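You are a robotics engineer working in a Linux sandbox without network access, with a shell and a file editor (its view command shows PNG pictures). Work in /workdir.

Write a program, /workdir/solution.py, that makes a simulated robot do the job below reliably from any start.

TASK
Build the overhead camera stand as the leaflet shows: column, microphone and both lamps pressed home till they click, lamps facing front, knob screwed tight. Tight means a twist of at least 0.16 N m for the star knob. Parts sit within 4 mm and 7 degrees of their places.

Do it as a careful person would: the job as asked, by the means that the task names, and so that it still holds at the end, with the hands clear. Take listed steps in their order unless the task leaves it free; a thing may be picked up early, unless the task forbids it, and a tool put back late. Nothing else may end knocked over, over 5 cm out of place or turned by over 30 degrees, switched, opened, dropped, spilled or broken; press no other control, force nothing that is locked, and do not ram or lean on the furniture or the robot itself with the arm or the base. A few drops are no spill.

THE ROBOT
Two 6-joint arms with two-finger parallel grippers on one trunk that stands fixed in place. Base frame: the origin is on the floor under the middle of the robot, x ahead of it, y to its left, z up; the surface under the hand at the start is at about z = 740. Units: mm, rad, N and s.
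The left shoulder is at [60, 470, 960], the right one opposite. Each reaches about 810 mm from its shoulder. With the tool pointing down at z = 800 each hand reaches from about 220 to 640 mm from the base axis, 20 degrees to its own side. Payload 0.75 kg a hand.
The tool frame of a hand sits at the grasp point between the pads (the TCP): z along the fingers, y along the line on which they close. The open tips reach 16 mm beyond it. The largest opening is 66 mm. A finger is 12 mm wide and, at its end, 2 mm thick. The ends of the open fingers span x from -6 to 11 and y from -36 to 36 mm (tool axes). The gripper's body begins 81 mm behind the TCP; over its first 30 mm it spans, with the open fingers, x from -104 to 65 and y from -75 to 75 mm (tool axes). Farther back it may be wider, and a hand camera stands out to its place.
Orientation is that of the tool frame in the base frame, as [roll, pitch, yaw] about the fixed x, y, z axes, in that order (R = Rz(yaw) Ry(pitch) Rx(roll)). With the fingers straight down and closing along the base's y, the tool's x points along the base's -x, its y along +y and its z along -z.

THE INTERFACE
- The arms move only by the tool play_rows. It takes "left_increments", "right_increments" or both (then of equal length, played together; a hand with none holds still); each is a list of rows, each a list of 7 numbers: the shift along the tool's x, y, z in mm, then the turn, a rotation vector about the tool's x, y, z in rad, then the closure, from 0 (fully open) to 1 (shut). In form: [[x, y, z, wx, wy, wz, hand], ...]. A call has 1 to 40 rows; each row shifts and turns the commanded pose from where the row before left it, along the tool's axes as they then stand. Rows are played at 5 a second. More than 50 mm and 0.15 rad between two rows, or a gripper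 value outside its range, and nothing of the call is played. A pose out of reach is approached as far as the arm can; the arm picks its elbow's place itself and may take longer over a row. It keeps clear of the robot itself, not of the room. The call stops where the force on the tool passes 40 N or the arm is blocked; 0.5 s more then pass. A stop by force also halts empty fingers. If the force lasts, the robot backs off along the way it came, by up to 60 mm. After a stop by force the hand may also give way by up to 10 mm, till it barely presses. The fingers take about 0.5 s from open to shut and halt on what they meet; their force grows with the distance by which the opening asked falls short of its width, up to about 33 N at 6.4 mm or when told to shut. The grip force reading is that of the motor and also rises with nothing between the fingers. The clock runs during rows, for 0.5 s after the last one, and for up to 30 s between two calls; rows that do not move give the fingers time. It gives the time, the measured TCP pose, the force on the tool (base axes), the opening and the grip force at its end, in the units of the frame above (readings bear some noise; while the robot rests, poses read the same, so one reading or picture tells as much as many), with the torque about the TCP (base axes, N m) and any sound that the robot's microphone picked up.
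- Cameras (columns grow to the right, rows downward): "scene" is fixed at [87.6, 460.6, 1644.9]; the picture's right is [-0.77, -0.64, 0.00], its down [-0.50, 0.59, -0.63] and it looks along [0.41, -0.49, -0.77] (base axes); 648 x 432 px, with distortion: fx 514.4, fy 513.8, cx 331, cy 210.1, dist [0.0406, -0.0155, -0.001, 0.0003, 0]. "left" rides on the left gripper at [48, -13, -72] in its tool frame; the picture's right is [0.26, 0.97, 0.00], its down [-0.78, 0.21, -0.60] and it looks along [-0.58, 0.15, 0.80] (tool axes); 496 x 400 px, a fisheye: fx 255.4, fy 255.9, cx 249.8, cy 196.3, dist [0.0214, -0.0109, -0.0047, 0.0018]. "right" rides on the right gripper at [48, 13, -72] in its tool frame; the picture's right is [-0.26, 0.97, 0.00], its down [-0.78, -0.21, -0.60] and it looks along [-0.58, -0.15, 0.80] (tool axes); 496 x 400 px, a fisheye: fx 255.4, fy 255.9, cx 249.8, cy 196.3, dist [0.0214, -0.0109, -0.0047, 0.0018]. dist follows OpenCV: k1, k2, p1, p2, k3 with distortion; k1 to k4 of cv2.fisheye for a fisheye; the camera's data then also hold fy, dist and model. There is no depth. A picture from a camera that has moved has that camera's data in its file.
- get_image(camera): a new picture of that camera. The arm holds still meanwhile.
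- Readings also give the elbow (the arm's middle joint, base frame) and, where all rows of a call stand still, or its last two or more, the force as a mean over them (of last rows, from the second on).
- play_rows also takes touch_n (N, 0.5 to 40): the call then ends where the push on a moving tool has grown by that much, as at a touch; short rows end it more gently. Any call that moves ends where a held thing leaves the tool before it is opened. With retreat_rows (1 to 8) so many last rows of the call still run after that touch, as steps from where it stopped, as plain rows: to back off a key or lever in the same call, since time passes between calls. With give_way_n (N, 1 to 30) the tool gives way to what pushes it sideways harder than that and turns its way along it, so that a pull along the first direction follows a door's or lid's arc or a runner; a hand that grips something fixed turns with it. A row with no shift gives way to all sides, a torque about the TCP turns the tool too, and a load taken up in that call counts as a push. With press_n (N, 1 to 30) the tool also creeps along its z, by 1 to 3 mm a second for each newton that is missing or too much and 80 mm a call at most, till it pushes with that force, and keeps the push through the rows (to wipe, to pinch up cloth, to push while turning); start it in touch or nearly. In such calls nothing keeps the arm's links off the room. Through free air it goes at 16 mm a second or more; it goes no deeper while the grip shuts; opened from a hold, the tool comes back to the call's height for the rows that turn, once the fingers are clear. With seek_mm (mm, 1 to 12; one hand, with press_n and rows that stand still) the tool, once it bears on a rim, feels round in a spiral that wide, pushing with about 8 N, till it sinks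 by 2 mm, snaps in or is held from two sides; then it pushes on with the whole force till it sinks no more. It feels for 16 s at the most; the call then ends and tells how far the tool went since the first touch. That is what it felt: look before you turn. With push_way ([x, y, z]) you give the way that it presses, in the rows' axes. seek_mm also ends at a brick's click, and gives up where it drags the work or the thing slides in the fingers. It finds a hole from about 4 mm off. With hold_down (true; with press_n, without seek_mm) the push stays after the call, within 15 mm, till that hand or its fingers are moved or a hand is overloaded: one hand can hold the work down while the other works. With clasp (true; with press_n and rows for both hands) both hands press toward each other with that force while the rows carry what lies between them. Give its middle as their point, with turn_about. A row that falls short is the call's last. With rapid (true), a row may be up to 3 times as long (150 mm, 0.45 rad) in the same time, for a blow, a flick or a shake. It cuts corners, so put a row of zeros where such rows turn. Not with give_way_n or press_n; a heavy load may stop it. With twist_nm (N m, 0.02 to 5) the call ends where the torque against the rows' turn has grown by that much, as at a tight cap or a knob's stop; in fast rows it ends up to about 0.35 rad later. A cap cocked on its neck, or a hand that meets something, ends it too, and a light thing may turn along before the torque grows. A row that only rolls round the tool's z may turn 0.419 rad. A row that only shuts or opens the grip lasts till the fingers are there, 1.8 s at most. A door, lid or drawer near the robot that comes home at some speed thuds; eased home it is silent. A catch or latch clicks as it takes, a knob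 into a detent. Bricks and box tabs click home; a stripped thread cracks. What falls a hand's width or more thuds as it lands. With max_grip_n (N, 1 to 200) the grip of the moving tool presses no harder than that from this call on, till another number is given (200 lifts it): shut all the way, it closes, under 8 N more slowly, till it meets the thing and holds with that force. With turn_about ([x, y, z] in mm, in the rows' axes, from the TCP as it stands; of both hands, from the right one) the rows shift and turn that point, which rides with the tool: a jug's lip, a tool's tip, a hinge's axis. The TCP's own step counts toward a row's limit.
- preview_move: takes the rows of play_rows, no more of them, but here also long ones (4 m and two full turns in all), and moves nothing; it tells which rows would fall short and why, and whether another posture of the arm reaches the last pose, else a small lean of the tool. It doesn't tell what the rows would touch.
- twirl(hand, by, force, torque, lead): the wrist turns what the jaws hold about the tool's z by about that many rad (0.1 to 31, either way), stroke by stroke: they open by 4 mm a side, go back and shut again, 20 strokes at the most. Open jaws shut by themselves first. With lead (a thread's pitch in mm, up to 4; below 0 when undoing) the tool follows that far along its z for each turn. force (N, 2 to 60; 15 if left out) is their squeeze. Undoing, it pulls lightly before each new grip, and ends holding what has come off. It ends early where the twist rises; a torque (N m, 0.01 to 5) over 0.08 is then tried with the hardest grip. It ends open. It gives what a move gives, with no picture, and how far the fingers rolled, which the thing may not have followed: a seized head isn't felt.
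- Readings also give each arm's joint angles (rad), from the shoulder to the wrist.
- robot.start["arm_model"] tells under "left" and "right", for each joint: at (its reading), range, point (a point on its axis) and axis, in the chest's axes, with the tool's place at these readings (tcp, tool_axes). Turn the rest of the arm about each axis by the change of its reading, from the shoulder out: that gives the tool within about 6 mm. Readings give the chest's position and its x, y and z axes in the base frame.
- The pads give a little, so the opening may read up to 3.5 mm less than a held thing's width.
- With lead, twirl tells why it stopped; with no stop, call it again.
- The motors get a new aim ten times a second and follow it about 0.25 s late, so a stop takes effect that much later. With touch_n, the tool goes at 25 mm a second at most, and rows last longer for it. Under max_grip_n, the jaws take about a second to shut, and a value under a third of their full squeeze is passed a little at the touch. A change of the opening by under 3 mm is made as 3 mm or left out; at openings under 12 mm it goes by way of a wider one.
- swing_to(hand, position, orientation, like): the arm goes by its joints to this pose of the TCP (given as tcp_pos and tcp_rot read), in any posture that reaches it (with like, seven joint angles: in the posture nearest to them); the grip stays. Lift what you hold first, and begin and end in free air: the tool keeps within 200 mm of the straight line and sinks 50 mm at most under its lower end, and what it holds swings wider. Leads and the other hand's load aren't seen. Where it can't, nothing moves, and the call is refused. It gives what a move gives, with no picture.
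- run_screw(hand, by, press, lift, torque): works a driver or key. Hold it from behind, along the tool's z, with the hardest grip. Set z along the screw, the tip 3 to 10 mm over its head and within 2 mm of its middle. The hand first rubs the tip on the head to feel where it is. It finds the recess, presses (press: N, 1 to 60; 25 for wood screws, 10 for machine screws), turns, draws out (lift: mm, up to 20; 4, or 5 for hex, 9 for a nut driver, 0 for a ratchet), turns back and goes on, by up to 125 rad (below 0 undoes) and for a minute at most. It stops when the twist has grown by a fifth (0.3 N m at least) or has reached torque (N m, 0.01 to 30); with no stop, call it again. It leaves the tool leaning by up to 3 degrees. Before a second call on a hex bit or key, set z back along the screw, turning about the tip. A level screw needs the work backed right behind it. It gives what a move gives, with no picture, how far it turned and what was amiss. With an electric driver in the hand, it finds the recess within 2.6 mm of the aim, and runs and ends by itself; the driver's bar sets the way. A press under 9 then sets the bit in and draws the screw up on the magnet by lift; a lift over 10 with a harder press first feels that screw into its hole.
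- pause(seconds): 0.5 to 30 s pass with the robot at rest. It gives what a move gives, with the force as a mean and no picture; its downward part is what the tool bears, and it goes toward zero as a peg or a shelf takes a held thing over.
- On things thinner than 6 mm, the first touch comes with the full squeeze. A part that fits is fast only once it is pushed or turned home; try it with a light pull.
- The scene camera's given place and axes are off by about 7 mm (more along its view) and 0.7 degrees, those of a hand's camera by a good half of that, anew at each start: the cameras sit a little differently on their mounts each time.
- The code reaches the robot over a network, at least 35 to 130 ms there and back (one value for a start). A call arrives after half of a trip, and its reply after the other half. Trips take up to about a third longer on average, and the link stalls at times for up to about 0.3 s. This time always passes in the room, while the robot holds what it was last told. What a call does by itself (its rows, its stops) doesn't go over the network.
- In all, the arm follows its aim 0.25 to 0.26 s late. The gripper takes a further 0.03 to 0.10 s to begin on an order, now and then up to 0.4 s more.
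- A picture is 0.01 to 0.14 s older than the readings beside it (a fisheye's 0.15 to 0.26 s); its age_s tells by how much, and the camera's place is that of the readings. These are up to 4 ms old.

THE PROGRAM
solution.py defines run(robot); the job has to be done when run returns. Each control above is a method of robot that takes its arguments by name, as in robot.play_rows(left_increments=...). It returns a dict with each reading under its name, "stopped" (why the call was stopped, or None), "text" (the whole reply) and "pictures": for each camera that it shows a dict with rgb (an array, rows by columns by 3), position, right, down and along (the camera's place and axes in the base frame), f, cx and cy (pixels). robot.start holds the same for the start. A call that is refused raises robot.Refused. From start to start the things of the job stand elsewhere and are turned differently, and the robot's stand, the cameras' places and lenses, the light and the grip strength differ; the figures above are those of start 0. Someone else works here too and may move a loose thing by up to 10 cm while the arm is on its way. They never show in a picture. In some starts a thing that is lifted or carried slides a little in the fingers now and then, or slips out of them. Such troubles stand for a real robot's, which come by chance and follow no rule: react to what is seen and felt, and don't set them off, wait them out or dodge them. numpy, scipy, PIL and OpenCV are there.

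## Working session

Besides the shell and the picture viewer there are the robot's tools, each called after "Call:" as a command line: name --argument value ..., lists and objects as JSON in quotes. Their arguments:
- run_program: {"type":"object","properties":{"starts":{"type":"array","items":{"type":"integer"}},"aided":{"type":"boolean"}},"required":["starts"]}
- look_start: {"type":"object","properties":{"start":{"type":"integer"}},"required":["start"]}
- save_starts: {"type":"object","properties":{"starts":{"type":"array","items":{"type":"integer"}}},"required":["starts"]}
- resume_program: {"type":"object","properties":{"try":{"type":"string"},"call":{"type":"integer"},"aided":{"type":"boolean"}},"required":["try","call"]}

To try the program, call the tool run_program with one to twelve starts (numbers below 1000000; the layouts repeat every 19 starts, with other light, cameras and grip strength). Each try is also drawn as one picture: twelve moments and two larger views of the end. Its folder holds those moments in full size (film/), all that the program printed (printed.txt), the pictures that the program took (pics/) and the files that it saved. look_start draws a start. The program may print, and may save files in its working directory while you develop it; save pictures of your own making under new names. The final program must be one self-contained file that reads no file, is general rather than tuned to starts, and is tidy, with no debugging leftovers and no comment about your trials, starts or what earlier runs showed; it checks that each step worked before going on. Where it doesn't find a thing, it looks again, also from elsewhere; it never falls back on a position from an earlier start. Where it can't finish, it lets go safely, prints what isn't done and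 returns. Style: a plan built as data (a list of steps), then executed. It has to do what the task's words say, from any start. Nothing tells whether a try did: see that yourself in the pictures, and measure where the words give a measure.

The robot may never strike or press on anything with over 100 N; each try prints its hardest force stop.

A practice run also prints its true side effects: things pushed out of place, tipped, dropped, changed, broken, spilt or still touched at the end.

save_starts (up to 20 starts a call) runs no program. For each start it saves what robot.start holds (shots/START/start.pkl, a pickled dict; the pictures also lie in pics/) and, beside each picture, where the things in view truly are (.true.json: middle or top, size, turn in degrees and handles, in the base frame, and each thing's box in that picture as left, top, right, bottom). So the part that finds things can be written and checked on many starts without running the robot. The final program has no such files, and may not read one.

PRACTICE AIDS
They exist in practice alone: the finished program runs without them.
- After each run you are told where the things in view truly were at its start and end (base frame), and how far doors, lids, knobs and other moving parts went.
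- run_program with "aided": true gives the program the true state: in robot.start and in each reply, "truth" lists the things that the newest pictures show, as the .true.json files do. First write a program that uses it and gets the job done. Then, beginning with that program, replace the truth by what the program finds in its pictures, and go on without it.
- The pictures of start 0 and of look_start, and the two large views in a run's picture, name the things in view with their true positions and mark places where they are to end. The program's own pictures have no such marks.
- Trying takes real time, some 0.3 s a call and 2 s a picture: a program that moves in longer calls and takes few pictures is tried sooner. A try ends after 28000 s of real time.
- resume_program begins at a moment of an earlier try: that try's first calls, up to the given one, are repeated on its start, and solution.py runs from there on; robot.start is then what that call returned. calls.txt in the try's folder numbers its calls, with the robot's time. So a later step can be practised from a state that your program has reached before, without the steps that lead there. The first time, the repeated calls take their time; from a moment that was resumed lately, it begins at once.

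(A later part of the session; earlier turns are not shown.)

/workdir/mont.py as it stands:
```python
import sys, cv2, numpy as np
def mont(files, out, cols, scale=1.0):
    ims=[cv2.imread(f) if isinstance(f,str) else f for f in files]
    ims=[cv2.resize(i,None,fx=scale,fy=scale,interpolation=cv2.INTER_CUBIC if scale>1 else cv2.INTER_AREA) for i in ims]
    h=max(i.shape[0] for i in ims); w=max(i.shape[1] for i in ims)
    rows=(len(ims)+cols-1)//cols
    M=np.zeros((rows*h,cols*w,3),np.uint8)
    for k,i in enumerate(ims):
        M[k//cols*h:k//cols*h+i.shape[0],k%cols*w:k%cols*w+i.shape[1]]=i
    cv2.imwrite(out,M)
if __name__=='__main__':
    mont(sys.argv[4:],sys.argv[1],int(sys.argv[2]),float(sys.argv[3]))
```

```bash
cd /workdir; python3 mont.py tmp/a.png 1 2 runs/002_start2/pics/000_scene.png; ls runs runs/*; python3 - <<'E'
import pickle,numpy as np
for s in range(19):
    d=pickle.load(open(f'/workdir/shots/{s}/start.pkl','rb'))
    p=d['pictures']
    print(s,d['left_tcp_pos'],d['right_tcp_pos'],d['chest position'],d['arm_model']['left']['point'][1],d['arm_model']['right']['point'][1], p['scene']['position'],p['scene']['f'],p['scene']['rgb'].shape,p['left']['f'],p['left']['rgb'].shape,p['left']['model'],p['right']['f'])
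E
```

```text
runs:
002_start2

runs/002_start2:
pics
0 [343.6, 86.4, 1023.1] [360.4, -212.0, 1012.0] [-0.0, -0.1, 959.8] [60.0, 470.0, 0.0] [60.0, -470.0, 0.0] [  87.6  460.6 1644.9] 514.4 (432, 648, 3) 255.4 (400, 496, 3) fisheye 255.4
1 [339.6, 702.2, 1023.7] [386.5, -224.7, 1030.1] [-0.0, -0.1, 960.0] [60.0, 470.0, 0.0] [60.0, -470.0, 0.0] [-338.6 -856.7 1656. ] 588.8 (432, 648, 3) 255.4 (400, 496, 3) fisheye 255.4
2 [351.5, 36.5, 956.3] [353.5, -224.1, 1074.7] [-0.0, 0.0, 960.1] [60.0, 470.0, 0.0] [60.0, -470.0, 0.0] [ 165.1 -874.8 1451.1] 588.8 (432, 648, 3) 255.4 (400, 496, 3) fisheye 255.4
3 [323.4, 143.8, 1001.8] [329.1, -131.5, 1017.0] [-0.1, -0.0, 959.9] [60.0, 470.0, 0.0] [60.0, -470.0, 0.0] [ 258.9 -731.4 2007.2] 588.8 (432, 648, 3) 255.4 (400, 496, 3) fisheye 255.4
4 [346.7, 71.9, 986.5] [464.7, -319.8, 983.4] [-0.1, 0.0, 960.0] [60.0, 470.0, 0.0] [60.0, -470.0, 0.0] [-453.3  443.9 1675.8] 588.8 (432, 648, 3) 255.4 (400, 496, 3) fisheye 255.4
5 [327.8, 134.0, 1020.7] [362.4, -209.3, 1053.2] [0.0, 0.0, 960.2] [60.0, 470.0, 0.0] [60.0, -470.0, 0.0] [-249.7  411.9 1396.7] 588.8 (432, 648, 3) 255.4 (400, 496, 3) fisheye 255.4
6 [337.7, 106.4, 992.6] [351.1, -227.8, 1074.7] [-0.1, -0.1, 960.1] [60.0, 470.0, 0.0] [60.0, -470.0, 0.0] [ -16.4 -807.7 1266.4] 540.0 (432, 648, 3) 255.4 (400, 496, 3) fisheye 255.4
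7 [353.8, -0.4, 955.8] [383.7, -388.7, 1035.1] [0.0, 0.1, 960.1] [60.0, 470.0, 0.0] [60.0, -470.0, 0.0] [ 123.3 -992.3 1301.6] 561.6 (432, 648, 3) 255.4 (400, 496, 3) fisheye 255.4
8 [274.8, 94.3, 1055.3] [371.8, -190.5, 1011.5] [-0.1, 0.0, 960.1] [60.0, 470.0, 0.0] [60.0, -470.0, 0.0] [ 145.9 -500.9 1625.5] 445.6 (432, 648, 3) 255.4 (400, 496, 3) fisheye 255.4
9 [336.8, 108.9, 989.3] [369.6, -195.0, 1018.1] [0.0, -0.2, 960.1] [60.0, 470.0, 0.0] [60.0, -470.0, 0.0] [ -190.1 -1151.1  2032.2] 588.8 (432, 648, 3) 255.4 (400, 496, 3) fisheye 255.4
10 [336.2, 704.4, 989.8] [374.7, -185.8, 1009.7] [0.1, -0.1, 960.1] [60.0, 470.0, 0.0] [60.0, -470.0, 0.0] [ -22.2 -727.  1956.1] 588.8 (432, 648, 3) 255.4 (400, 496, 3) fisheye 255.4
11 [371.4, 192.7, 1030.4] [280.1, -77.2, 1084.6] [0.1, -0.2, 960.0] [60.0, 470.0, 0.0] [60.0, -470.0, 0.0] [-690.6 -770.9 2024.4] 588.8 (432, 648, 3) 255.4 (400, 496, 3) fisheye 255.4
12 [343.2, 239.7, 1076.0] [346.6, -70.9, 999.9] [0.0, -0.0, 959.9] [60.0, 470.0, 0.0] [60.0, -470.0, 0.0] [ 243.8 -773.  1372.7] 531.4 (432, 648, 3) 255.4 (400, 496, 3) fisheye 255.4
13 [419.2, 306.4, 1038.2] [279.9, -75.9, 1063.8] [-0.1, -0.0, 959.9] [60.0, 470.0, 0.0] [60.0, -470.0, 0.0] [-318.7  734.5 1796. ] 588.8 (432, 648, 3) 255.4 (400, 496, 3) fisheye 255.4
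14 [340.1, 99.0, 1017.1] [320.2, -152.0, 1053.0] [-0.0, -0.1, 959.8] [60.0, 470.0, 0.0] [60.0, -470.0, 0.0] [ 245.2 -539.4 1688.5] 501.9 (432, 648, 3) 255.4 (400, 496, 3) fisheye 255.4
15 [274.6, 93.4, 1067.0] [324.6, -141.9, 1059.5] [-0.1, 0.1, 960.0] [60.0, 470.0, 0.0] [60.0, -470.0, 0.0] [-421.9 -758.4 1547.2] 588.8 (432, 648, 3) 255.4 (400, 496, 3) fisheye 255.4
16 [283.6, 60.1, 1064.8] [440.1, -320.9, 995.7] [0.0, -0.0, 960.1] [60.0, 470.0, 0.0] [60.0, -470.0, 0.0] [-122.  -663.4 1924. ] 588.8 (432, 648, 3) 255.4 (400, 496, 3) fisheye 255.4
17 [429.5, 261.8, 997.0] [326.0, -138.6, 1050.0] [0.1, -0.3, 960.1] [60.0, 470.0, 0.0] [60.0, -470.0, 0.0] [-280.1  465.  1428.5] 588.8 (432, 648, 3) 255.4 (400, 496, 3) fisheye 255.4
18 [386.9, 158.9, 958.4] [325.6, -139.0, 1038.8] [0.1, -0.0, 960.1] [60.0, 470.0, 0.0] [60.0, -470.0, 0.0] [ -653.4 -1043.6  1777. ] 588.8 (432, 648, 3) 255.4 (400, 496, 3) fisheye 255.4
```

View /workdir/tmp/a.png

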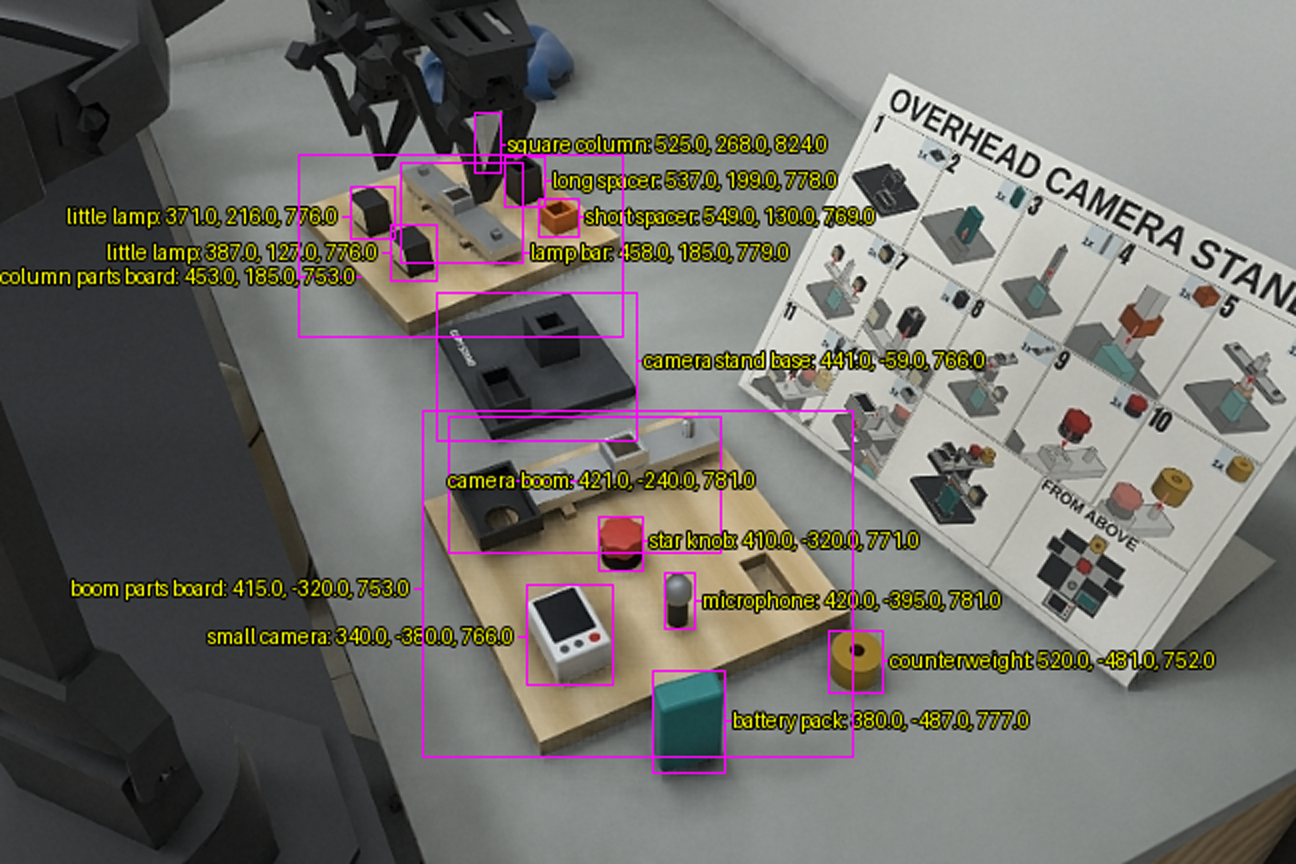

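```bash
cd /workdir; mkdir -p exp; cat > exp/base.py <<'E'
import numpy as np, pickle, cv2, time
from scipy.spatial.transform import Rotation as Rot
def rpy(v): return Rot.from_euler('xyz',v).as_matrix()
def rv(v): return Rot.from_rotvec(v).as_matrix()
def logr(R): return Rot.from_matrix(R).as_rotvec()
DOWN=np.diag([-1.,1,-1])
def down(yaw=0,pitch=0,roll=0): return rv([0,0,np.radians(yaw)])@rv([0,-np.radians(pitch),0])@rv([np.radians(roll),0,0])@DOWN
class X:
    def __init__(s,robot):
        s.r=robot; s.last=robot.start; s.log=[('start',None,robot.start)]
        s.cmd={h:s.meas(h) for h in('left','right')}; s.g={'left':0.,'right':0.}
    def meas(s,h): return np.array(s.last[h+'_tcp_pos'],float),rpy(s.last[h+'_tcp_rot'])
    def call(s,name,**k):
        o=getattr(s.r,name)(**k); s.log.append((name,k,o))
        if 'left_tcp_pos' in o: s.last=o
        return o
    def go(s,h,p,R=None,g=None,step=30,astep=.12,frommeas=False,**k):
        p0,R0=s.meas(h) if frommeas else s.cmd[h]; p=np.array(p,float)
        if R is None:R=R0
        if g is not None:s.g[h]=g
        w=logr(R0.T@R); n=max(1,int(np.ceil(max(np.linalg.norm(p-p0)/step,np.linalg.norm(w)/astep))))
        rows=[[*((R0@rv(w*i/n)).T@(p-p0)/n),*(w/n),s.g[h]] for i in range(n)]
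        rows=[[float(x) for x in r] for r in rows]
        for i in range(0,n,40): o=s.call('play_rows',**{h+'_increments':rows[i:i+40]},**k)
        s.cmd[h]=(p,R); q,Q=s.meas(h)
        print(h,'to',p.round(1),'err',(q-p).round(1),np.degrees(logr(Q@R.T)).round(1),'F',o[h+'_wrist_force'],'w',o[h+'_grip_width'],o[h+'_grip_force'],o['stopped'],list(o.get('pictures',{})),'t',o['clock'])
        return o
    def pic(s,c):
        s.call('pause',seconds=0.5)
        return s.call('get_image',camera=c)
    def save(s): pickle.dump(s.log,open('log.pkl','wb'))
E
cat exp/base.py - > solution.py <<'E'
def run(robot):
    x=X(robot)
    try:
        for dy in (-120,0,120):
          for (px,pz) in ((575,850),(610,930)):
            o=x.go('right',[px,-365+dy,pz],down(12,25))
            o=x.pic('right')
        print(o['text']); print(o.keys())
        x.go('right',[450,-250,950],down(0,0))
    finally:
        x.save()
E
```

```text
(no output)
```

Call:
run_program --starts '[0]' --aided true

```text
start 0: the program ran to its end; ended at 19 s after 19 calls; force stops 0; side effects: none; picture: runs/003_start0/film.png
truly, at the start (base frame, mm): camera stand base middle [531.0, -23.0, 766.0], turned -69.0 degrees; battery pack middle [289.0, -289.0, 777.0], turned 160.0 degrees; short spacer middle [587.0, 181.0, 769.0], turned -86.0 degrees; lamp bar middle [502.0, 245.0, 779.0], turned -86.0 degrees; long spacer middle [582.0, 250.0, 778.0], turned -86.0 degrees; camera boom middle [471.0, -190.0, 781.0], turned -90.0 degrees; counterweight middle [569.0, -343.0, 770.0], turned 90.0 degrees; small camera middle [390.0, -330.0, 766.0], turned -90.0 degrees; square column middle [577.0, 320.0, 824.0], turned -86.0 degrees; little lamp middle [419.0,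 284.0, 776.0], turned -86.0 degrees; little lamp middle [426.0, 194.0, 776.0], turned -86.0 degrees; star knob middle [460.0, -270.0, 771.0], turned -90.0 degrees; microphone middle [470.0, -345.0, 781.0], turned -90.0 degrees; boom parts board middle [465.0, -270.0, 753.0], turned -90.0 degrees; column parts board middle [497.0, 244.0, 753.0], turned -86.0 degrees; leaflet middle [721.0, -365.0, 873.0], turned -91.0 degrees
truly, at the end (base frame, mm): camera stand base middle [531.0, -23.0, 766.0], turned -69.0 degrees; battery pack middle [289.0, -289.0, 777.0], turned 160.0 degrees; short spacer middle [587.0, 181.0, 769.0], turned -86.0 degrees; lamp bar middle [502.0, 245.0, 779.0], turned -86.0 degrees; long spacer middle [582.0, 250.0, 778.0], turned -86.0 degrees; camera boom middle [471.0, -190.0, 781.0], turned -90.0 degrees; counterweight middle [569.0, -343.0, 770.0], turned 90.0 degrees; small camera middle [390.0, -330.0, 766.0], turned -90.0 degrees; square column middle [577.0, 320.0, 824.0], turned -86.0 degrees; little lamp middle [419.0, 284.0, 776.0], turned -86.0 degrees; little lamp middle [426.0, 194.0, 776.0], turned -86.0 degrees; star knob middle [460.0, -270.0, 771.0], turned -90.0 degrees; microphone middle [470.0, -345.0, 781.0], turned -90.0 degrees; boom parts board middle [465.0, -270.0, 753.0], turned -90.0 degrees; leaflet middle [721.0, -365.0, 873.0], turned -91.0 degrees; column parts board middle [497.0, 244.0, 753.0], turned -86.0 degrees
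right to [ 575. -485.  850.] err [-3.   4.3  1.7] [0.8 0.4 0.5] F [-3.7, 0.4, 1.3] w 66.0 0.0 None [] t 3.2
right to [ 610. -485.  930.] err [-1.6  1.4 -6.5] [0.9 0.5 0.3] F [-3.3, -0.2, -1.4] w 66.0 0.2 None [] t 5.6
right to [ 575. -365.  850.] err [2.6 0.9 5.9] [ 0.8 -0.5  0.2] F [0.8, 0.7, 2.0] w 66.0 0.0 None [] t 8.4
right to [ 610. -365.  930.] err [-1.1  1.3 -4.5] [0.7 0.5 0.2] F [-4.0, -0.6, -0.9] w 66.0 0.1 None [] t 10.8
right to [ 575. -245.  850.] err [ 1.8 -0.4  7. ] [ 0.6 -0.1  0.2] F [-0.4, 0.1, 1.0] w 66.0 0.1 None [] t 13.6
right to [ 610. -245.  930.] err [-1.7  2.   0.8] [ 0.4 -0.1  0.3] F [-4.9, -1.7, 0.2] w 66.0 0.0 None [] t 16.0
taken
dict_keys(['stopped', 'text', 'taken', 'truth', 'pictures'])
right to [ 450. -250.  950.] err [  3.3   1.3 -10.8] [-0.6  0.8  0.2] F [4.1, 2.6, -0.5] w 66.0 0.1 None [] t 18.9
```

```bash
cd /workdir; ls -R runs/003_start0; cat runs/003_start0/calls.txt | head; python3 - <<'E'
import pickle,cv2,numpy as np,glob
from mont import mont
L=pickle.load(open('runs/003_start0/log.pkl','rb'))
print(L[1][2]['text']); print(L[2][2]['text'])
fs=sorted(glob.glob('runs/003_start0/pics/*right.png'))[-6:]
mont([cv2.rotate(cv2.imread(f),cv2.ROTATE_180) for f in fs],'tmp/a.png',2,1.5)
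E
```

```text
runs/003_start0:
calls.txt
film
film.png
log.pkl
pics
printed.txt
solution.py

runs/003_start0/film:
00_0s.png
01_0s.png
02_6s.png
03_6s.png
04_6s.png
05_11s.png
06_11s.png
07_16s.png
08_16s.png
09_16s.png
10_19s.png
11_19s.png

runs/003_start0/pics:
000_left.json
000_left.png
000_right.json
000_right.png
000_scene.json
000_scene.png
003_right.json
003_right.png
007_right.json
007_right.png
010_right.json
010_right.png
014_right.json
014_right.png
017_right.json
017_right.png
021_right.json
021_right.png
1 3.2 s play_rows
2 4.3 s pause
3 4.4 s get_image
4 5.6 s play_rows
5 6.7 s pause
6 6.8 s get_image
7 8.4 s play_rows
8 9.5 s pause
9 9.6 s get_image
10 10.8 s play_rows
clock: 3.2
left_tcp_pos: [343.6, 86.2, 1022.7]
left_tcp_rot: [3.129, -0.007, 3.14]
left_wrist_force: [1.7, -2.2, 1.3]
left_ft_torque: [0.08, 0.04, -0.03]
left_grip_width: 66.0
left_grip_force: 0.1
left_joint angles: [0.935, 0.435, 0.0, 1.084, 0.0, 1.637, 0.932]
left_elbow: [167.0, 324.9, 1206.9]
right_tcp_pos: [572.0, -480.7, 851.7]
right_tcp_rot: [3.126, 0.433, -2.93]
right_wrist_force: [-3.7, 0.4, 1.3]
right_ft_torque: [-0.01, 0.12, 0.06]
right_grip_width: 66.0
right_grip_force: 0.0
right_joint angles: [-0.072, 0.454, 0.0, 1.721, 0.248, 0.567, -0.469]
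right_elbow: [245.0, -483.0, 1204.0]
right joints allow a turn about the tool's z of: [3.491, -2.618]
chest position: [-0.0, -0.1, 959.8]
chest axes: [[1.0, 0.0, 0.0], [0.0, 1.0, 0.0], [0.0, 0.0, 1.0]]
clock: 4.3
left_tcp_pos: [343.6, 86.3, 1022.6]
left_tcp_rot: [3.129, -0.007, 3.14]
left_wrist_force: [2.0, -1.2, 1.7]
left_mean force: [1.05, -1.47, 1.02]
left_ft_torque: [0.05, 0.05, 0.03]
left_grip_width: 66.0
left_grip_force: 0.1
left_joint angles: [0.935, 0.435, 0.0, 1.086, 0.0, 1.635, 0.932]
left_elbow: [167.0, 324.9, 1206.9]
right_tcp_pos: [572.7, -480.9, 851.5]
right_tcp_rot: [3.124, 0.434, -2.934]
right_wrist_force: [-2.8, 0.2, 0.2]
right_mean force: [-3.76, 0.36, 1.04]
right_ft_torque: [0.0, 0.09, 0.01]
right_grip_width: 66.0
right_grip_force: 0.1
right_joint angles: [-0.073, 0.456, 0.0, 1.719, 0.251, 0.567, -0.471]
right_elbow: [245.1, -483.8, 1203.1]
chest position: [-0.0, -0.1, 959.8]
chest axes: [[1.0, 0.0, 0.0], [0.0, 1.0, 0.0], [0.0, 0.0, 1.0]]
```

View /workdir/tmp/a.png

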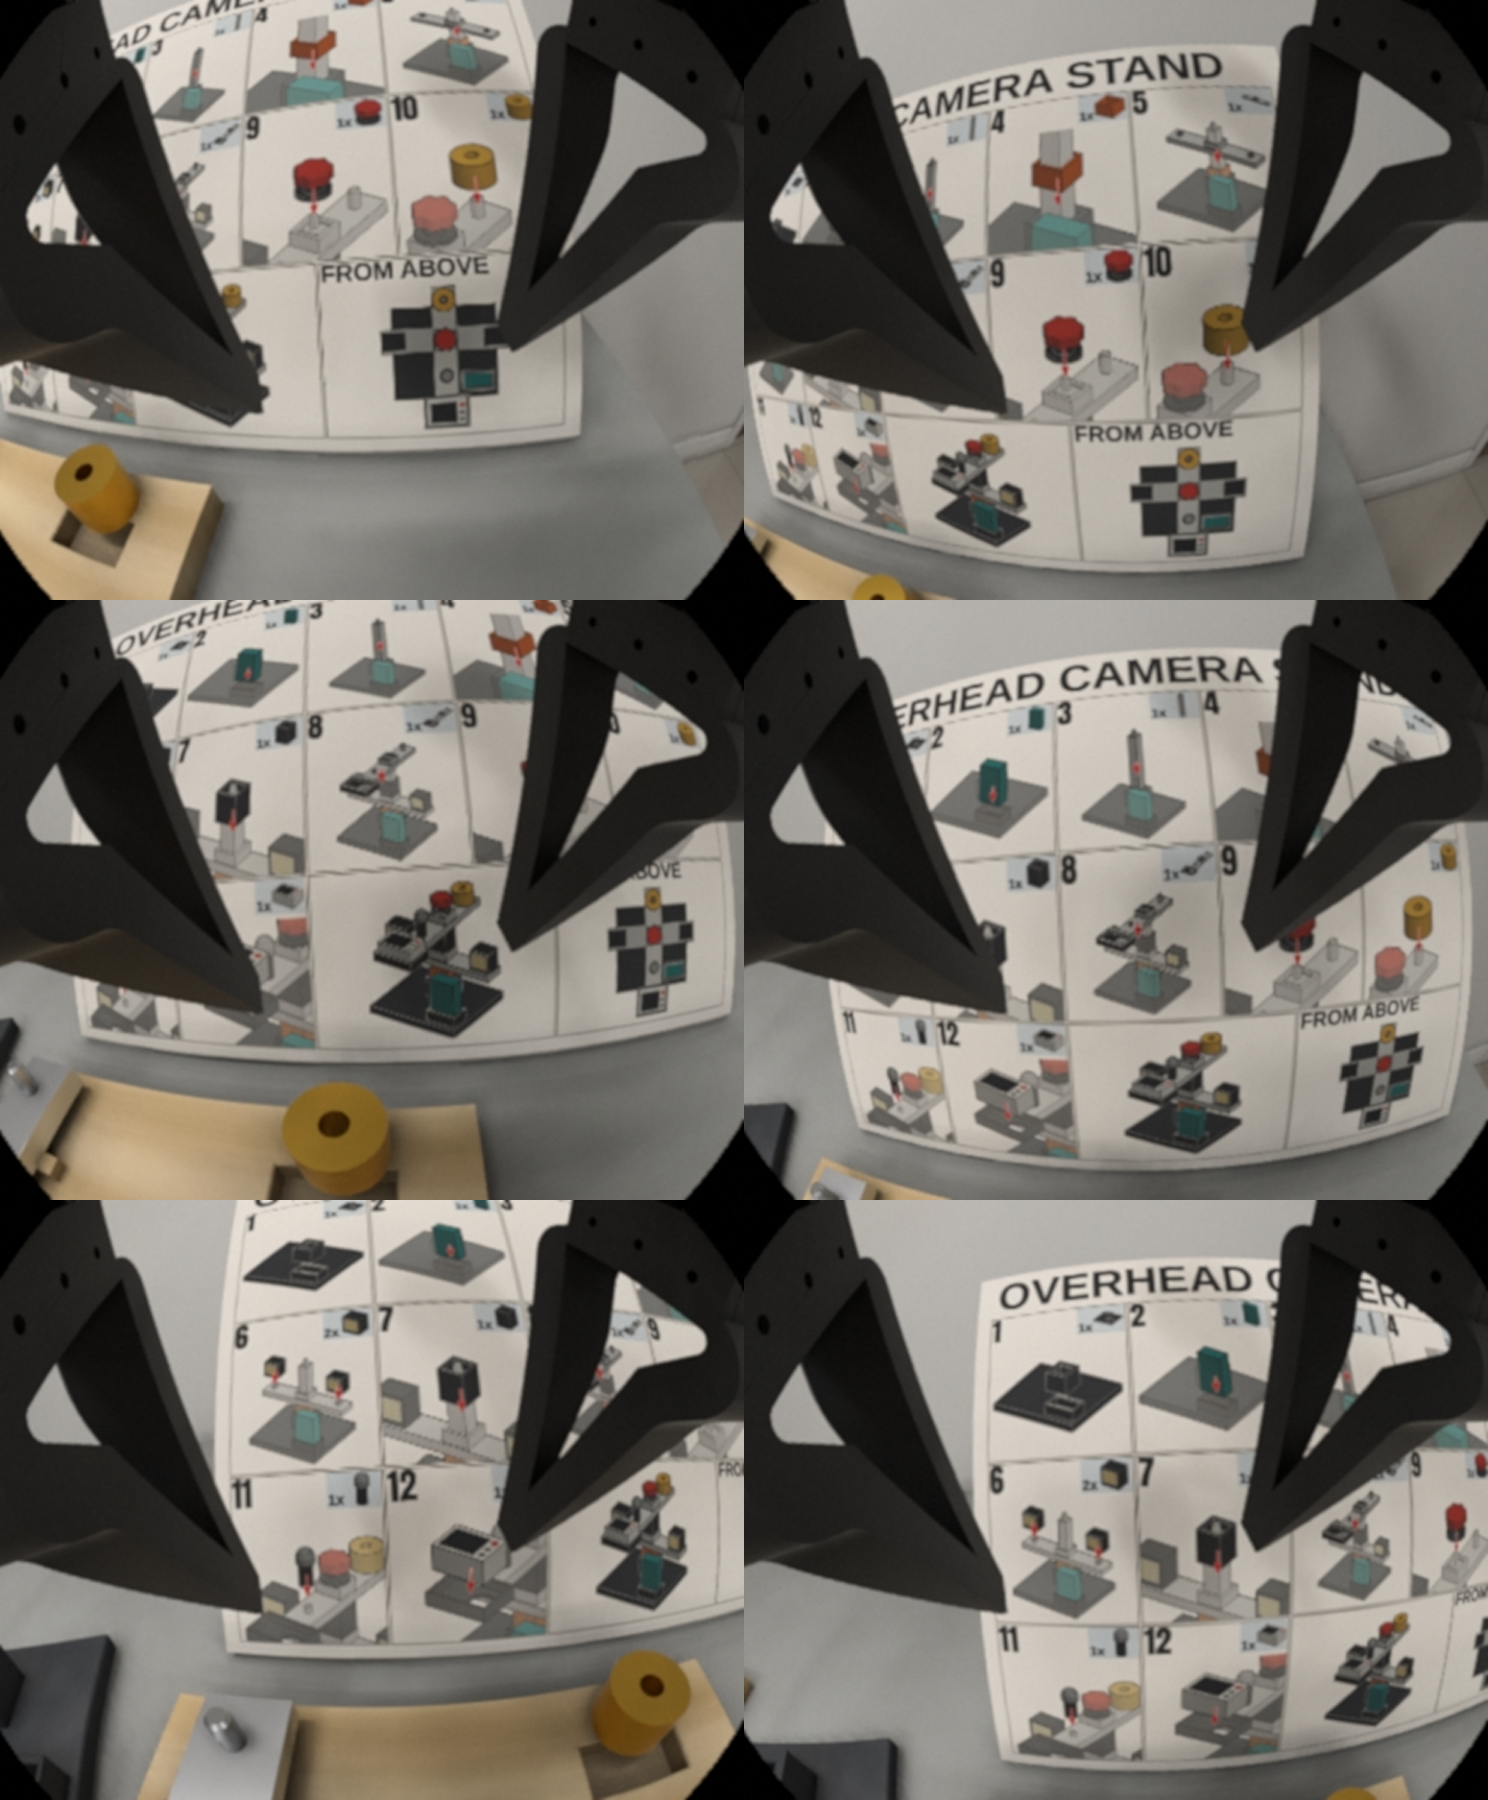

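```bash
cd /workdir
python3 - <<'E'
import cv2,numpy as np
from mont import mont
for s in range(19):
    r=[]
    for c in ('left','right'):
        im=cv2.imread(f'shots/{s}/pics/000_{c}.png'); g=cv2.cvtColor(im,cv2.COLOR_BGR2GRAY).astype(np.float32)
        g1=cv2.GaussianBlur(g,(0,0),.7); g2=cv2.GaussianBlur(g,(0,0),2.5)
        m=lambda a: np.percentile(np.hypot(cv2.Sobel(a,-1,1,0),cv2.Sobel(a,-1,0,1))[60:340,60:440],99.5)
        r.append((round(m(g1)/m(g2),2),im[100:300,150:350].reshape(-1,3).mean(0).round()))
    print(s,r)
mont([f'shots/{s}/pics/000_{c}.png' for s in (2,4,5,8,9,12) for c in ('left','right')],'tmp/a.png',4,0.9)
E
```

```text
0 [(np.float32(2.25), array([145., 151., 149.])), (np.float32(1.99), array([137., 154., 166.]))]
1 [(np.float32(2.13), array([144., 143., 137.])), (np.float32(2.22), array([144., 154., 158.]))]
2 [(np.float32(2.16), array([127., 141., 148.])), (np.float32(2.58), array([169., 181., 185.]))]
3 [(np.float32(1.85), array([147., 165., 177.])), (np.float32(2.32), array([139., 154., 166.]))]
4 [(np.float32(1.99), array([143., 159., 170.])), (np.float32(2.02), array([132., 142., 141.]))]
5 [(np.float32(2.0), array([164., 176., 181.])), (np.float32(2.36), array([148., 161., 166.]))]
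6 [(np.float32(2.24), array([131., 142., 149.])), (np.float32(2.37), array([165., 176., 185.]))]
7 [(np.float32(2.23), array([166., 178., 184.])), (np.float32(2.2), array([155., 169., 178.]))]
8 [(np.float32(2.22), array([124., 138., 142.])), (np.float32(2.18), array([143., 158., 161.]))]
9 [(np.float32(1.86), array([154., 163., 163.])), (np.float32(2.21), array([137., 146., 150.]))]
10 [(np.float32(2.01), array([143., 141., 135.])), (np.float32(2.5), array([133., 138., 136.]))]
11 [(np.float32(2.09), array([156., 163., 165.])), (np.float32(2.43), array([159., 172., 175.]))]
12 [(np.float32(2.09), array([152., 159., 159.])), (np.float32(2.21), array([146., 163., 172.]))]
13 [(np.float32(2.36), array([137., 145., 147.])), (np.float32(2.42), array([146., 159., 166.]))]
14 [(np.float32(2.28), array([129., 140., 152.])), (np.float32(2.24), array([154., 164., 169.]))]
15 [(np.float32(1.94), array([141., 147., 149.])), (np.float32(2.22), array([166., 177., 179.]))]
16 [(np.float32(2.04), array([152., 165., 167.])), (np.float32(2.37), array([158., 172., 179.]))]
17 [(np.float32(1.95), array([152., 158., 154.])), (np.float32(2.2), array([127., 140., 152.]))]
18 [(np.float32(2.13), array([145., 160., 171.])), (np.float32(2.44), array([163., 181., 192.]))]
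```

View /workdir/tmp/a.png

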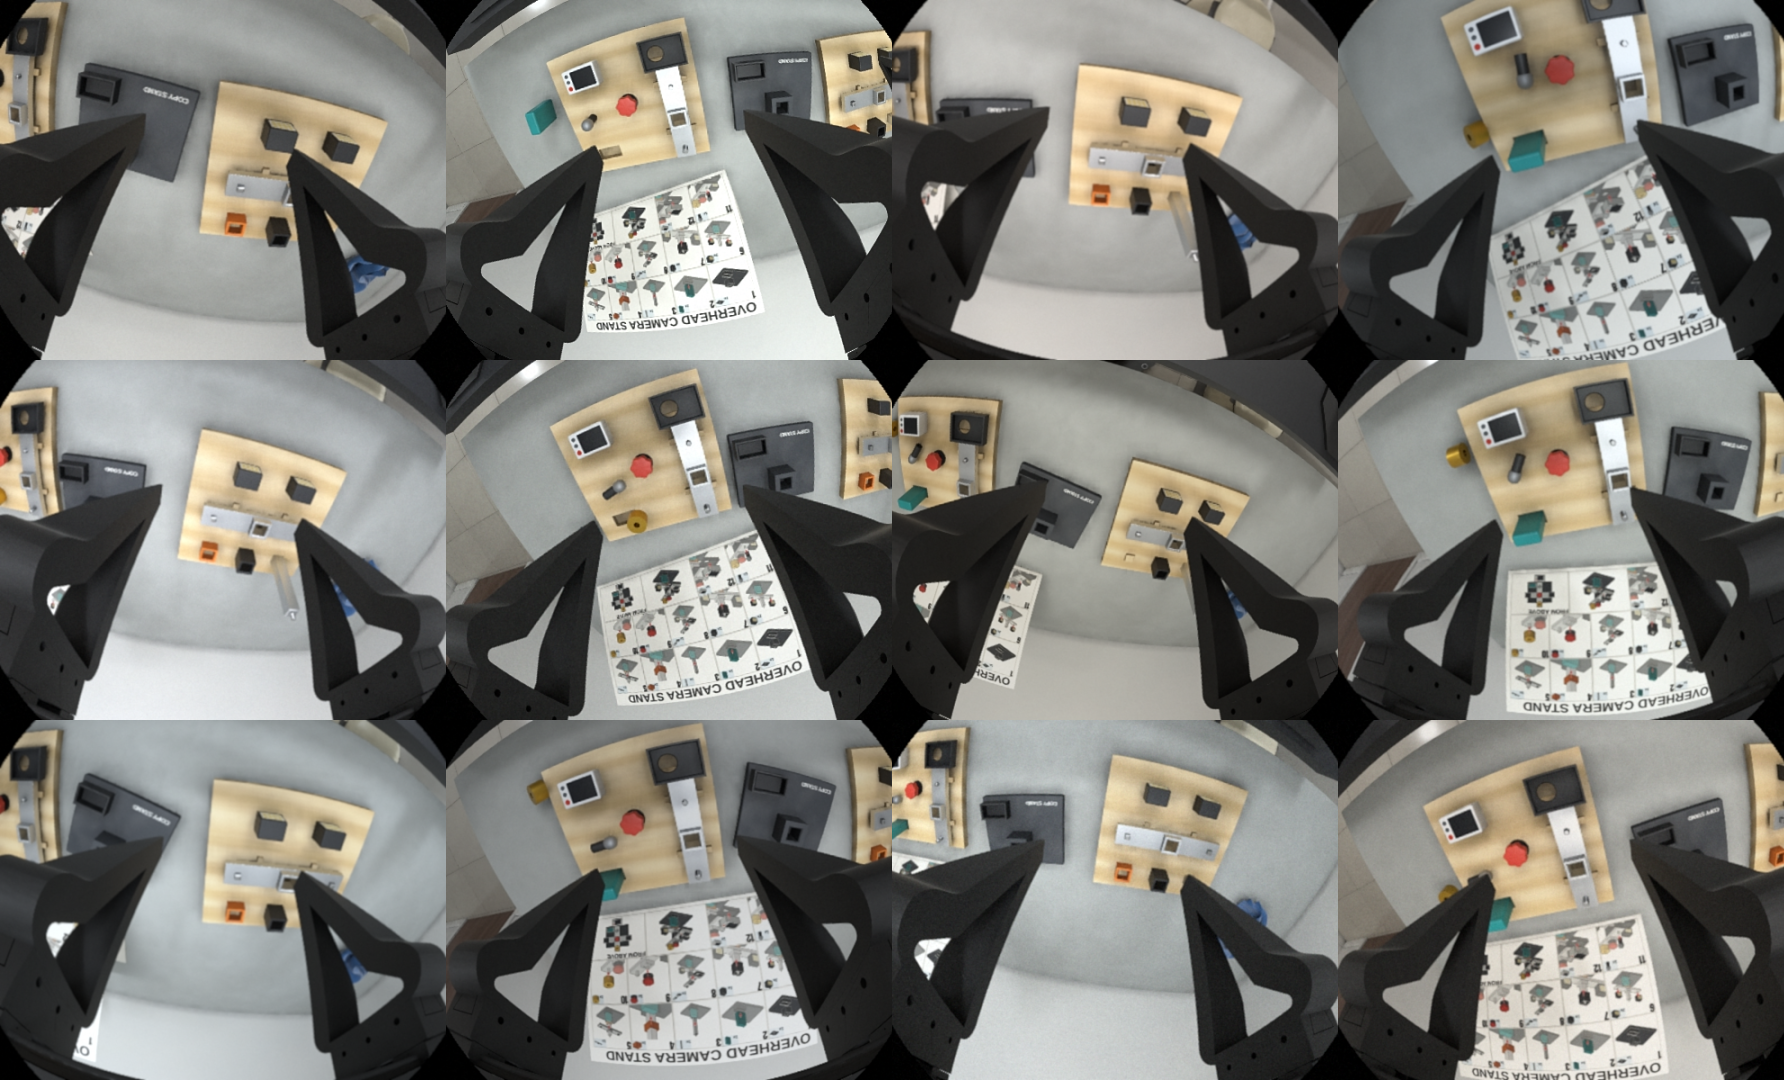

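```bash
cd /workdir; cat >> exp/base.py <<'E'
def truth(o): 
    T={}
    for t in o['truth']: T.setdefault(t['name'],[]).append(t)
    return T
def lookat(x,h,P,d,yaw,pitch=0,roll=0,zmin=830,safe=960,pic=True):
    R=down(yaw,pitch,roll); a=R@np.array([-.55,.149 if h=='left' else -.149,.823])
    p=np.array(P,float)-d*a
    if p[2]<zmin: p=p-a*(zmin-p[2])/-a[2]
    if safe:
        p0,R0=x.cmd[h]
        if p0[2]<safe: x.go(h,[p0[0],p0[1],safe])
        w=logr(R0.T@R)
        if np.linalg.norm(w)>1.5: x.go(h,[p[0],p[1],safe],down(0),step=45,astep=.14)
        x.go(h,[p[0],p[1],max(safe,p[2])],R,step=45,astep=.14)
    x.go(h,p,R)
    if pic: return x.pic(h)
E
cat exp/base.py - > solution.py <<'E'
def run(robot):
    x=X(robot); T=truth(robot.start); c=lambda n,i=0:np.array(T[n][i]['centre'],float)
    try:
        x.go('left',[350,400,1000],down(0))
        b=c('camera stand base')
        for yaw,pitch,d in ((0,0,110),(0,-33,100),(90,0,110),(-60,0,110),(45,15,110),(160,0,110)):
            lookat(x,'right',b,d,yaw,pitch,safe=900)
        for P in (c('camera boom')+[-70,0,0],c('camera boom')+[50,0,0],c('star knob'),c('microphone'),c('small camera'),c('battery pack'),c('counterweight')):
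            for yaw,pitch,d in ((0,0,60),(0,-33,60),(90,10,60)):
                lookat(x,'right',P,d,yaw,pitch,zmin=845 if P[1]<-400 else 825,safe=880)
        x.go('right',[350,-400,1000],down(0))
        for P in (c('little lamp',0),c('little lamp',1),c('lamp bar'),c('lamp bar')+[10,-60,0],c('short spacer')):
            for yaw,pitch,d in ((0,10,60),(0,-33,70),(60,0,60)):
                lookat(x,'left',P,d,yaw,pitch,zmin=830,safe=950)
        for yaw,pitch,d in ((0,0,50),(0,-33,50),(-60,25,60)):
            lookat(x,'left',c('square column')+[0,0,70],d,yaw,pitch,zmin=920,safe=960)
    finally:
        x.save()
E
```

```text
(no output)
```

Call:
run_program --starts '[2]' --aided true

```text
start 2: the program ran to its end; ended at 281 s after 243 calls; force stops 0; side effects: none; picture: runs/004_start2/film.png
truly, at the start (base frame, mm): camera stand base middle [441.0, -59.0, 766.0], turned -91.0 degrees; battery pack middle [380.0, -487.0, 777.0], turned 172.0 degrees; short spacer middle [549.0, 130.0, 769.0], turned -80.0 degrees; lamp bar middle [458.0, 185.0, 779.0], turned -80.0 degrees; long spacer middle [537.0, 199.0, 778.0], turned -80.0 degrees; camera boom middle [421.0, -240.0, 781.0], turned -90.0 degrees; counterweight middle [520.0, -481.0, 752.0], turned -69.0 degrees; small camera middle [340.0, -380.0, 766.0], turned -90.0 degrees; square column middle [525.0, 268.0, 824.0], turned -80.0 degrees; little lamp middle [371.0, 216.0, 776.0], turned -80.0 degrees; little lamp middle [387.0, 127.0, 776.0], turned -80.0 degrees; star knob middle [410.0, -320.0, 771.0], turned -90.0 degrees; microphone middle [420.0, -395.0, 781.0], turned -90.0 degrees; column parts board middle [453.0, 185.0, 753.0], turned -80.0 degrees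; boom parts board middle [415.0, -320.0, 753.0], turned -90.0 degrees
truly, at the end (base frame, mm): camera stand base middle [441.0, -59.0, 766.0], turned -91.0 degrees; battery pack middle [380.0, -487.0, 777.0], turned 172.0 degrees; short spacer middle [549.0, 130.0, 769.0], turned -80.0 degrees; lamp bar middle [458.0, 185.0, 779.0], turned -80.0 degrees; long spacer middle [537.0, 199.0, 778.0], turned -80.0 degrees; camera boom middle [421.0, -240.0, 781.0], turned -90.0 degrees; counterweight middle [520.0, -481.0, 752.0], turned -69.0 degrees; small camera middle [340.0, -380.0, 766.0], turned -90.0 degrees; square column middle [525.0, 268.0, 824.0], turned -80.0 degrees; little lamp middle [371.0, 216.0, 776.0], turned -80.0 degrees; little lamp middle [387.0, 127.0, 776.0], turned -80.0 degrees; star knob middle [410.0, -320.0, 771.0], turned -90.0 degrees; microphone middle [420.0, -395.0, 781.0], turned -90.0 degrees; boom parts board middle [415.0, -320.0, 753.0], turned -90.0 degrees; column parts board middle [453.0, 185.0, 753.0], turned -80.0 degrees; blue drape middle [614.0, 514.0, 758.0], its own corners [[581.0, 527.0, 741.0], [516.0, 453.0, 759.0], [674.0, 502.0, 741.0], [634.0, 597.0, 741.0]], 28% lying open
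1 None [] t 241.3
left to [467.1 114.6 950. ] err [-15.1   0.2  -8.8] [  0.1 -13.    0.2] F [-1.7, 1.5, -1.2] w 66.0 0.0 None [] t 243.8
left to [459.   90.9 950. ] err [-16.4  -0.7 -14.7] [  0.3 -12.5  -0.4] F [4.7, -5.5, 0.7] w 66.0 0.0 None [] t 246.2
left to [459.   90.9 830. ] err [ 8.3 -3.4  6. ] [ -0.4 -13.6  -0.5] F [-4.3, 3.3, 0.6] w 66.0 0.1 None [] t 247.5
left to [459.   90.9 950. ] err [-16.2   0.3 -21. ] [  1.1 -12.6  -0.2] F [0.4, 1.1, -2.2] w 66.0 0.1 None [] t 249.9
left to [490.6 117.3 950. ] err [-19.1  -2.5  -8.2] [  0.4 -12.3   0.3] F [4.3, -4.7, -0.9] w 66.0 0.1 None [] t 252.1
left to [490.6 117.3 830. ] err [ 9.9 -3.9 16.4] [ -0.8 -13.9  -0.2] F [-2.1, 1.3, 1.9] w 66.0 0.1 None [] t 253.4
left to [490.6 117.3 950. ] err [-17.5   1.  -12.6] [  0.8 -12.5  -0.1] F [-0.6, -0.1, -2.1] w 66.0 0.2 None [] t 255.9
left to [548.1 119.6 950. ] err [-43.9  -2.2  17.1] [ -0.6 -32.1   0.2] F [-4.9, 3.2, -0.7] w 66.0 0.0 None [] t 257.3
left to [548.1 119.6 838.3] err [-36.4  -1.  114.3] [ -0.7 -32.    0.2] F [1.9, -1.2, 0.5] w 66.0 0.1 None [] t 258.0
left to [548.1 119.6 950. ] err [-90.1   0.7  72.4] [  0.9 -30.3  -0.3] F [-1.6, 1.1, -1.9] w 66.0 0.0 None [] t 260.5
left to [538.2  89.2 950. ] err [-91.4  -0.8  75.4] [  0.3 -30.7  -0.4] F [2.0, -3.7, 0.7] w 66.0 0.0 None [] t 262.8
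left to [538.2  89.2 830. ] err [-35.9  -0.5 107.4] [ -0.5 -31.4  -0.1] F [-3.9, 5.0, -1.3] w 66.0 0.1 None [] t 264.2
left to [538.2  89.2 960. ] err [-96.    0.1  67.6] [  0.9 -30.7  -0.1] F [-0.6, 0.2, -3.1] w 66.0 0.0 None [] t 266.8
left to [497.5 260.6 960. ] err [-90.6  -1.7  56.5] [ -0.3 -31.3   0.3] F [2.6, -3.3, 1.0] w 66.0 0.1 None [] t 269.0
left to [497.5 260.6 935.2] err [-80.8   0.3  72.2] [ -1.5 -32.3   0.3] F [0.1, -1.1, 2.3] w 66.0 0.1 None [] t 269.7
left to [497.5 260.6 960. ] err [-92.5   2.8  49.8] [  0.1 -30.7   0.2] F [0.0, 0.0, -2.7] w 66.0 0.0 None [] t 271.6
left to [524.3 260.6 960. ] err [-98.4   2.8  78. ] [ -1.  -32.5   0.1] F [-3.9, 1.8, -2.3] w 66.0 0.1 None [] t 273.1
left to [524.3 260.6 943.5] err [-90.    2.2  83. ] [ -1.3 -32.    0.1] F [-1.6, 0.7, -0.9] w 66.0 0.2 None [] t 273.9
left to [524.3 260.6 960. ] err [-94.6   3.3  66.2] [ -0.5 -30.7  -0.1] F [-1.2, 0.8, -2.9] w 66.0 0.0 None [] t 275.7
left to [491.9 307.5 960. ] err [-90.   -1.2  55.7] [ -0.7 -30.9  -0.4] F [3.2, -2.2, 0.4] w 66.0 0.1 None [] t 278.5
left to [491.9 307.5 924.8] err [-72.9  -1.2  71.7] [ -1.6 -32.5  -0.2] F [0.2, 0.1, 2.1] w 66.0 0.0 None [] t 279.4
```

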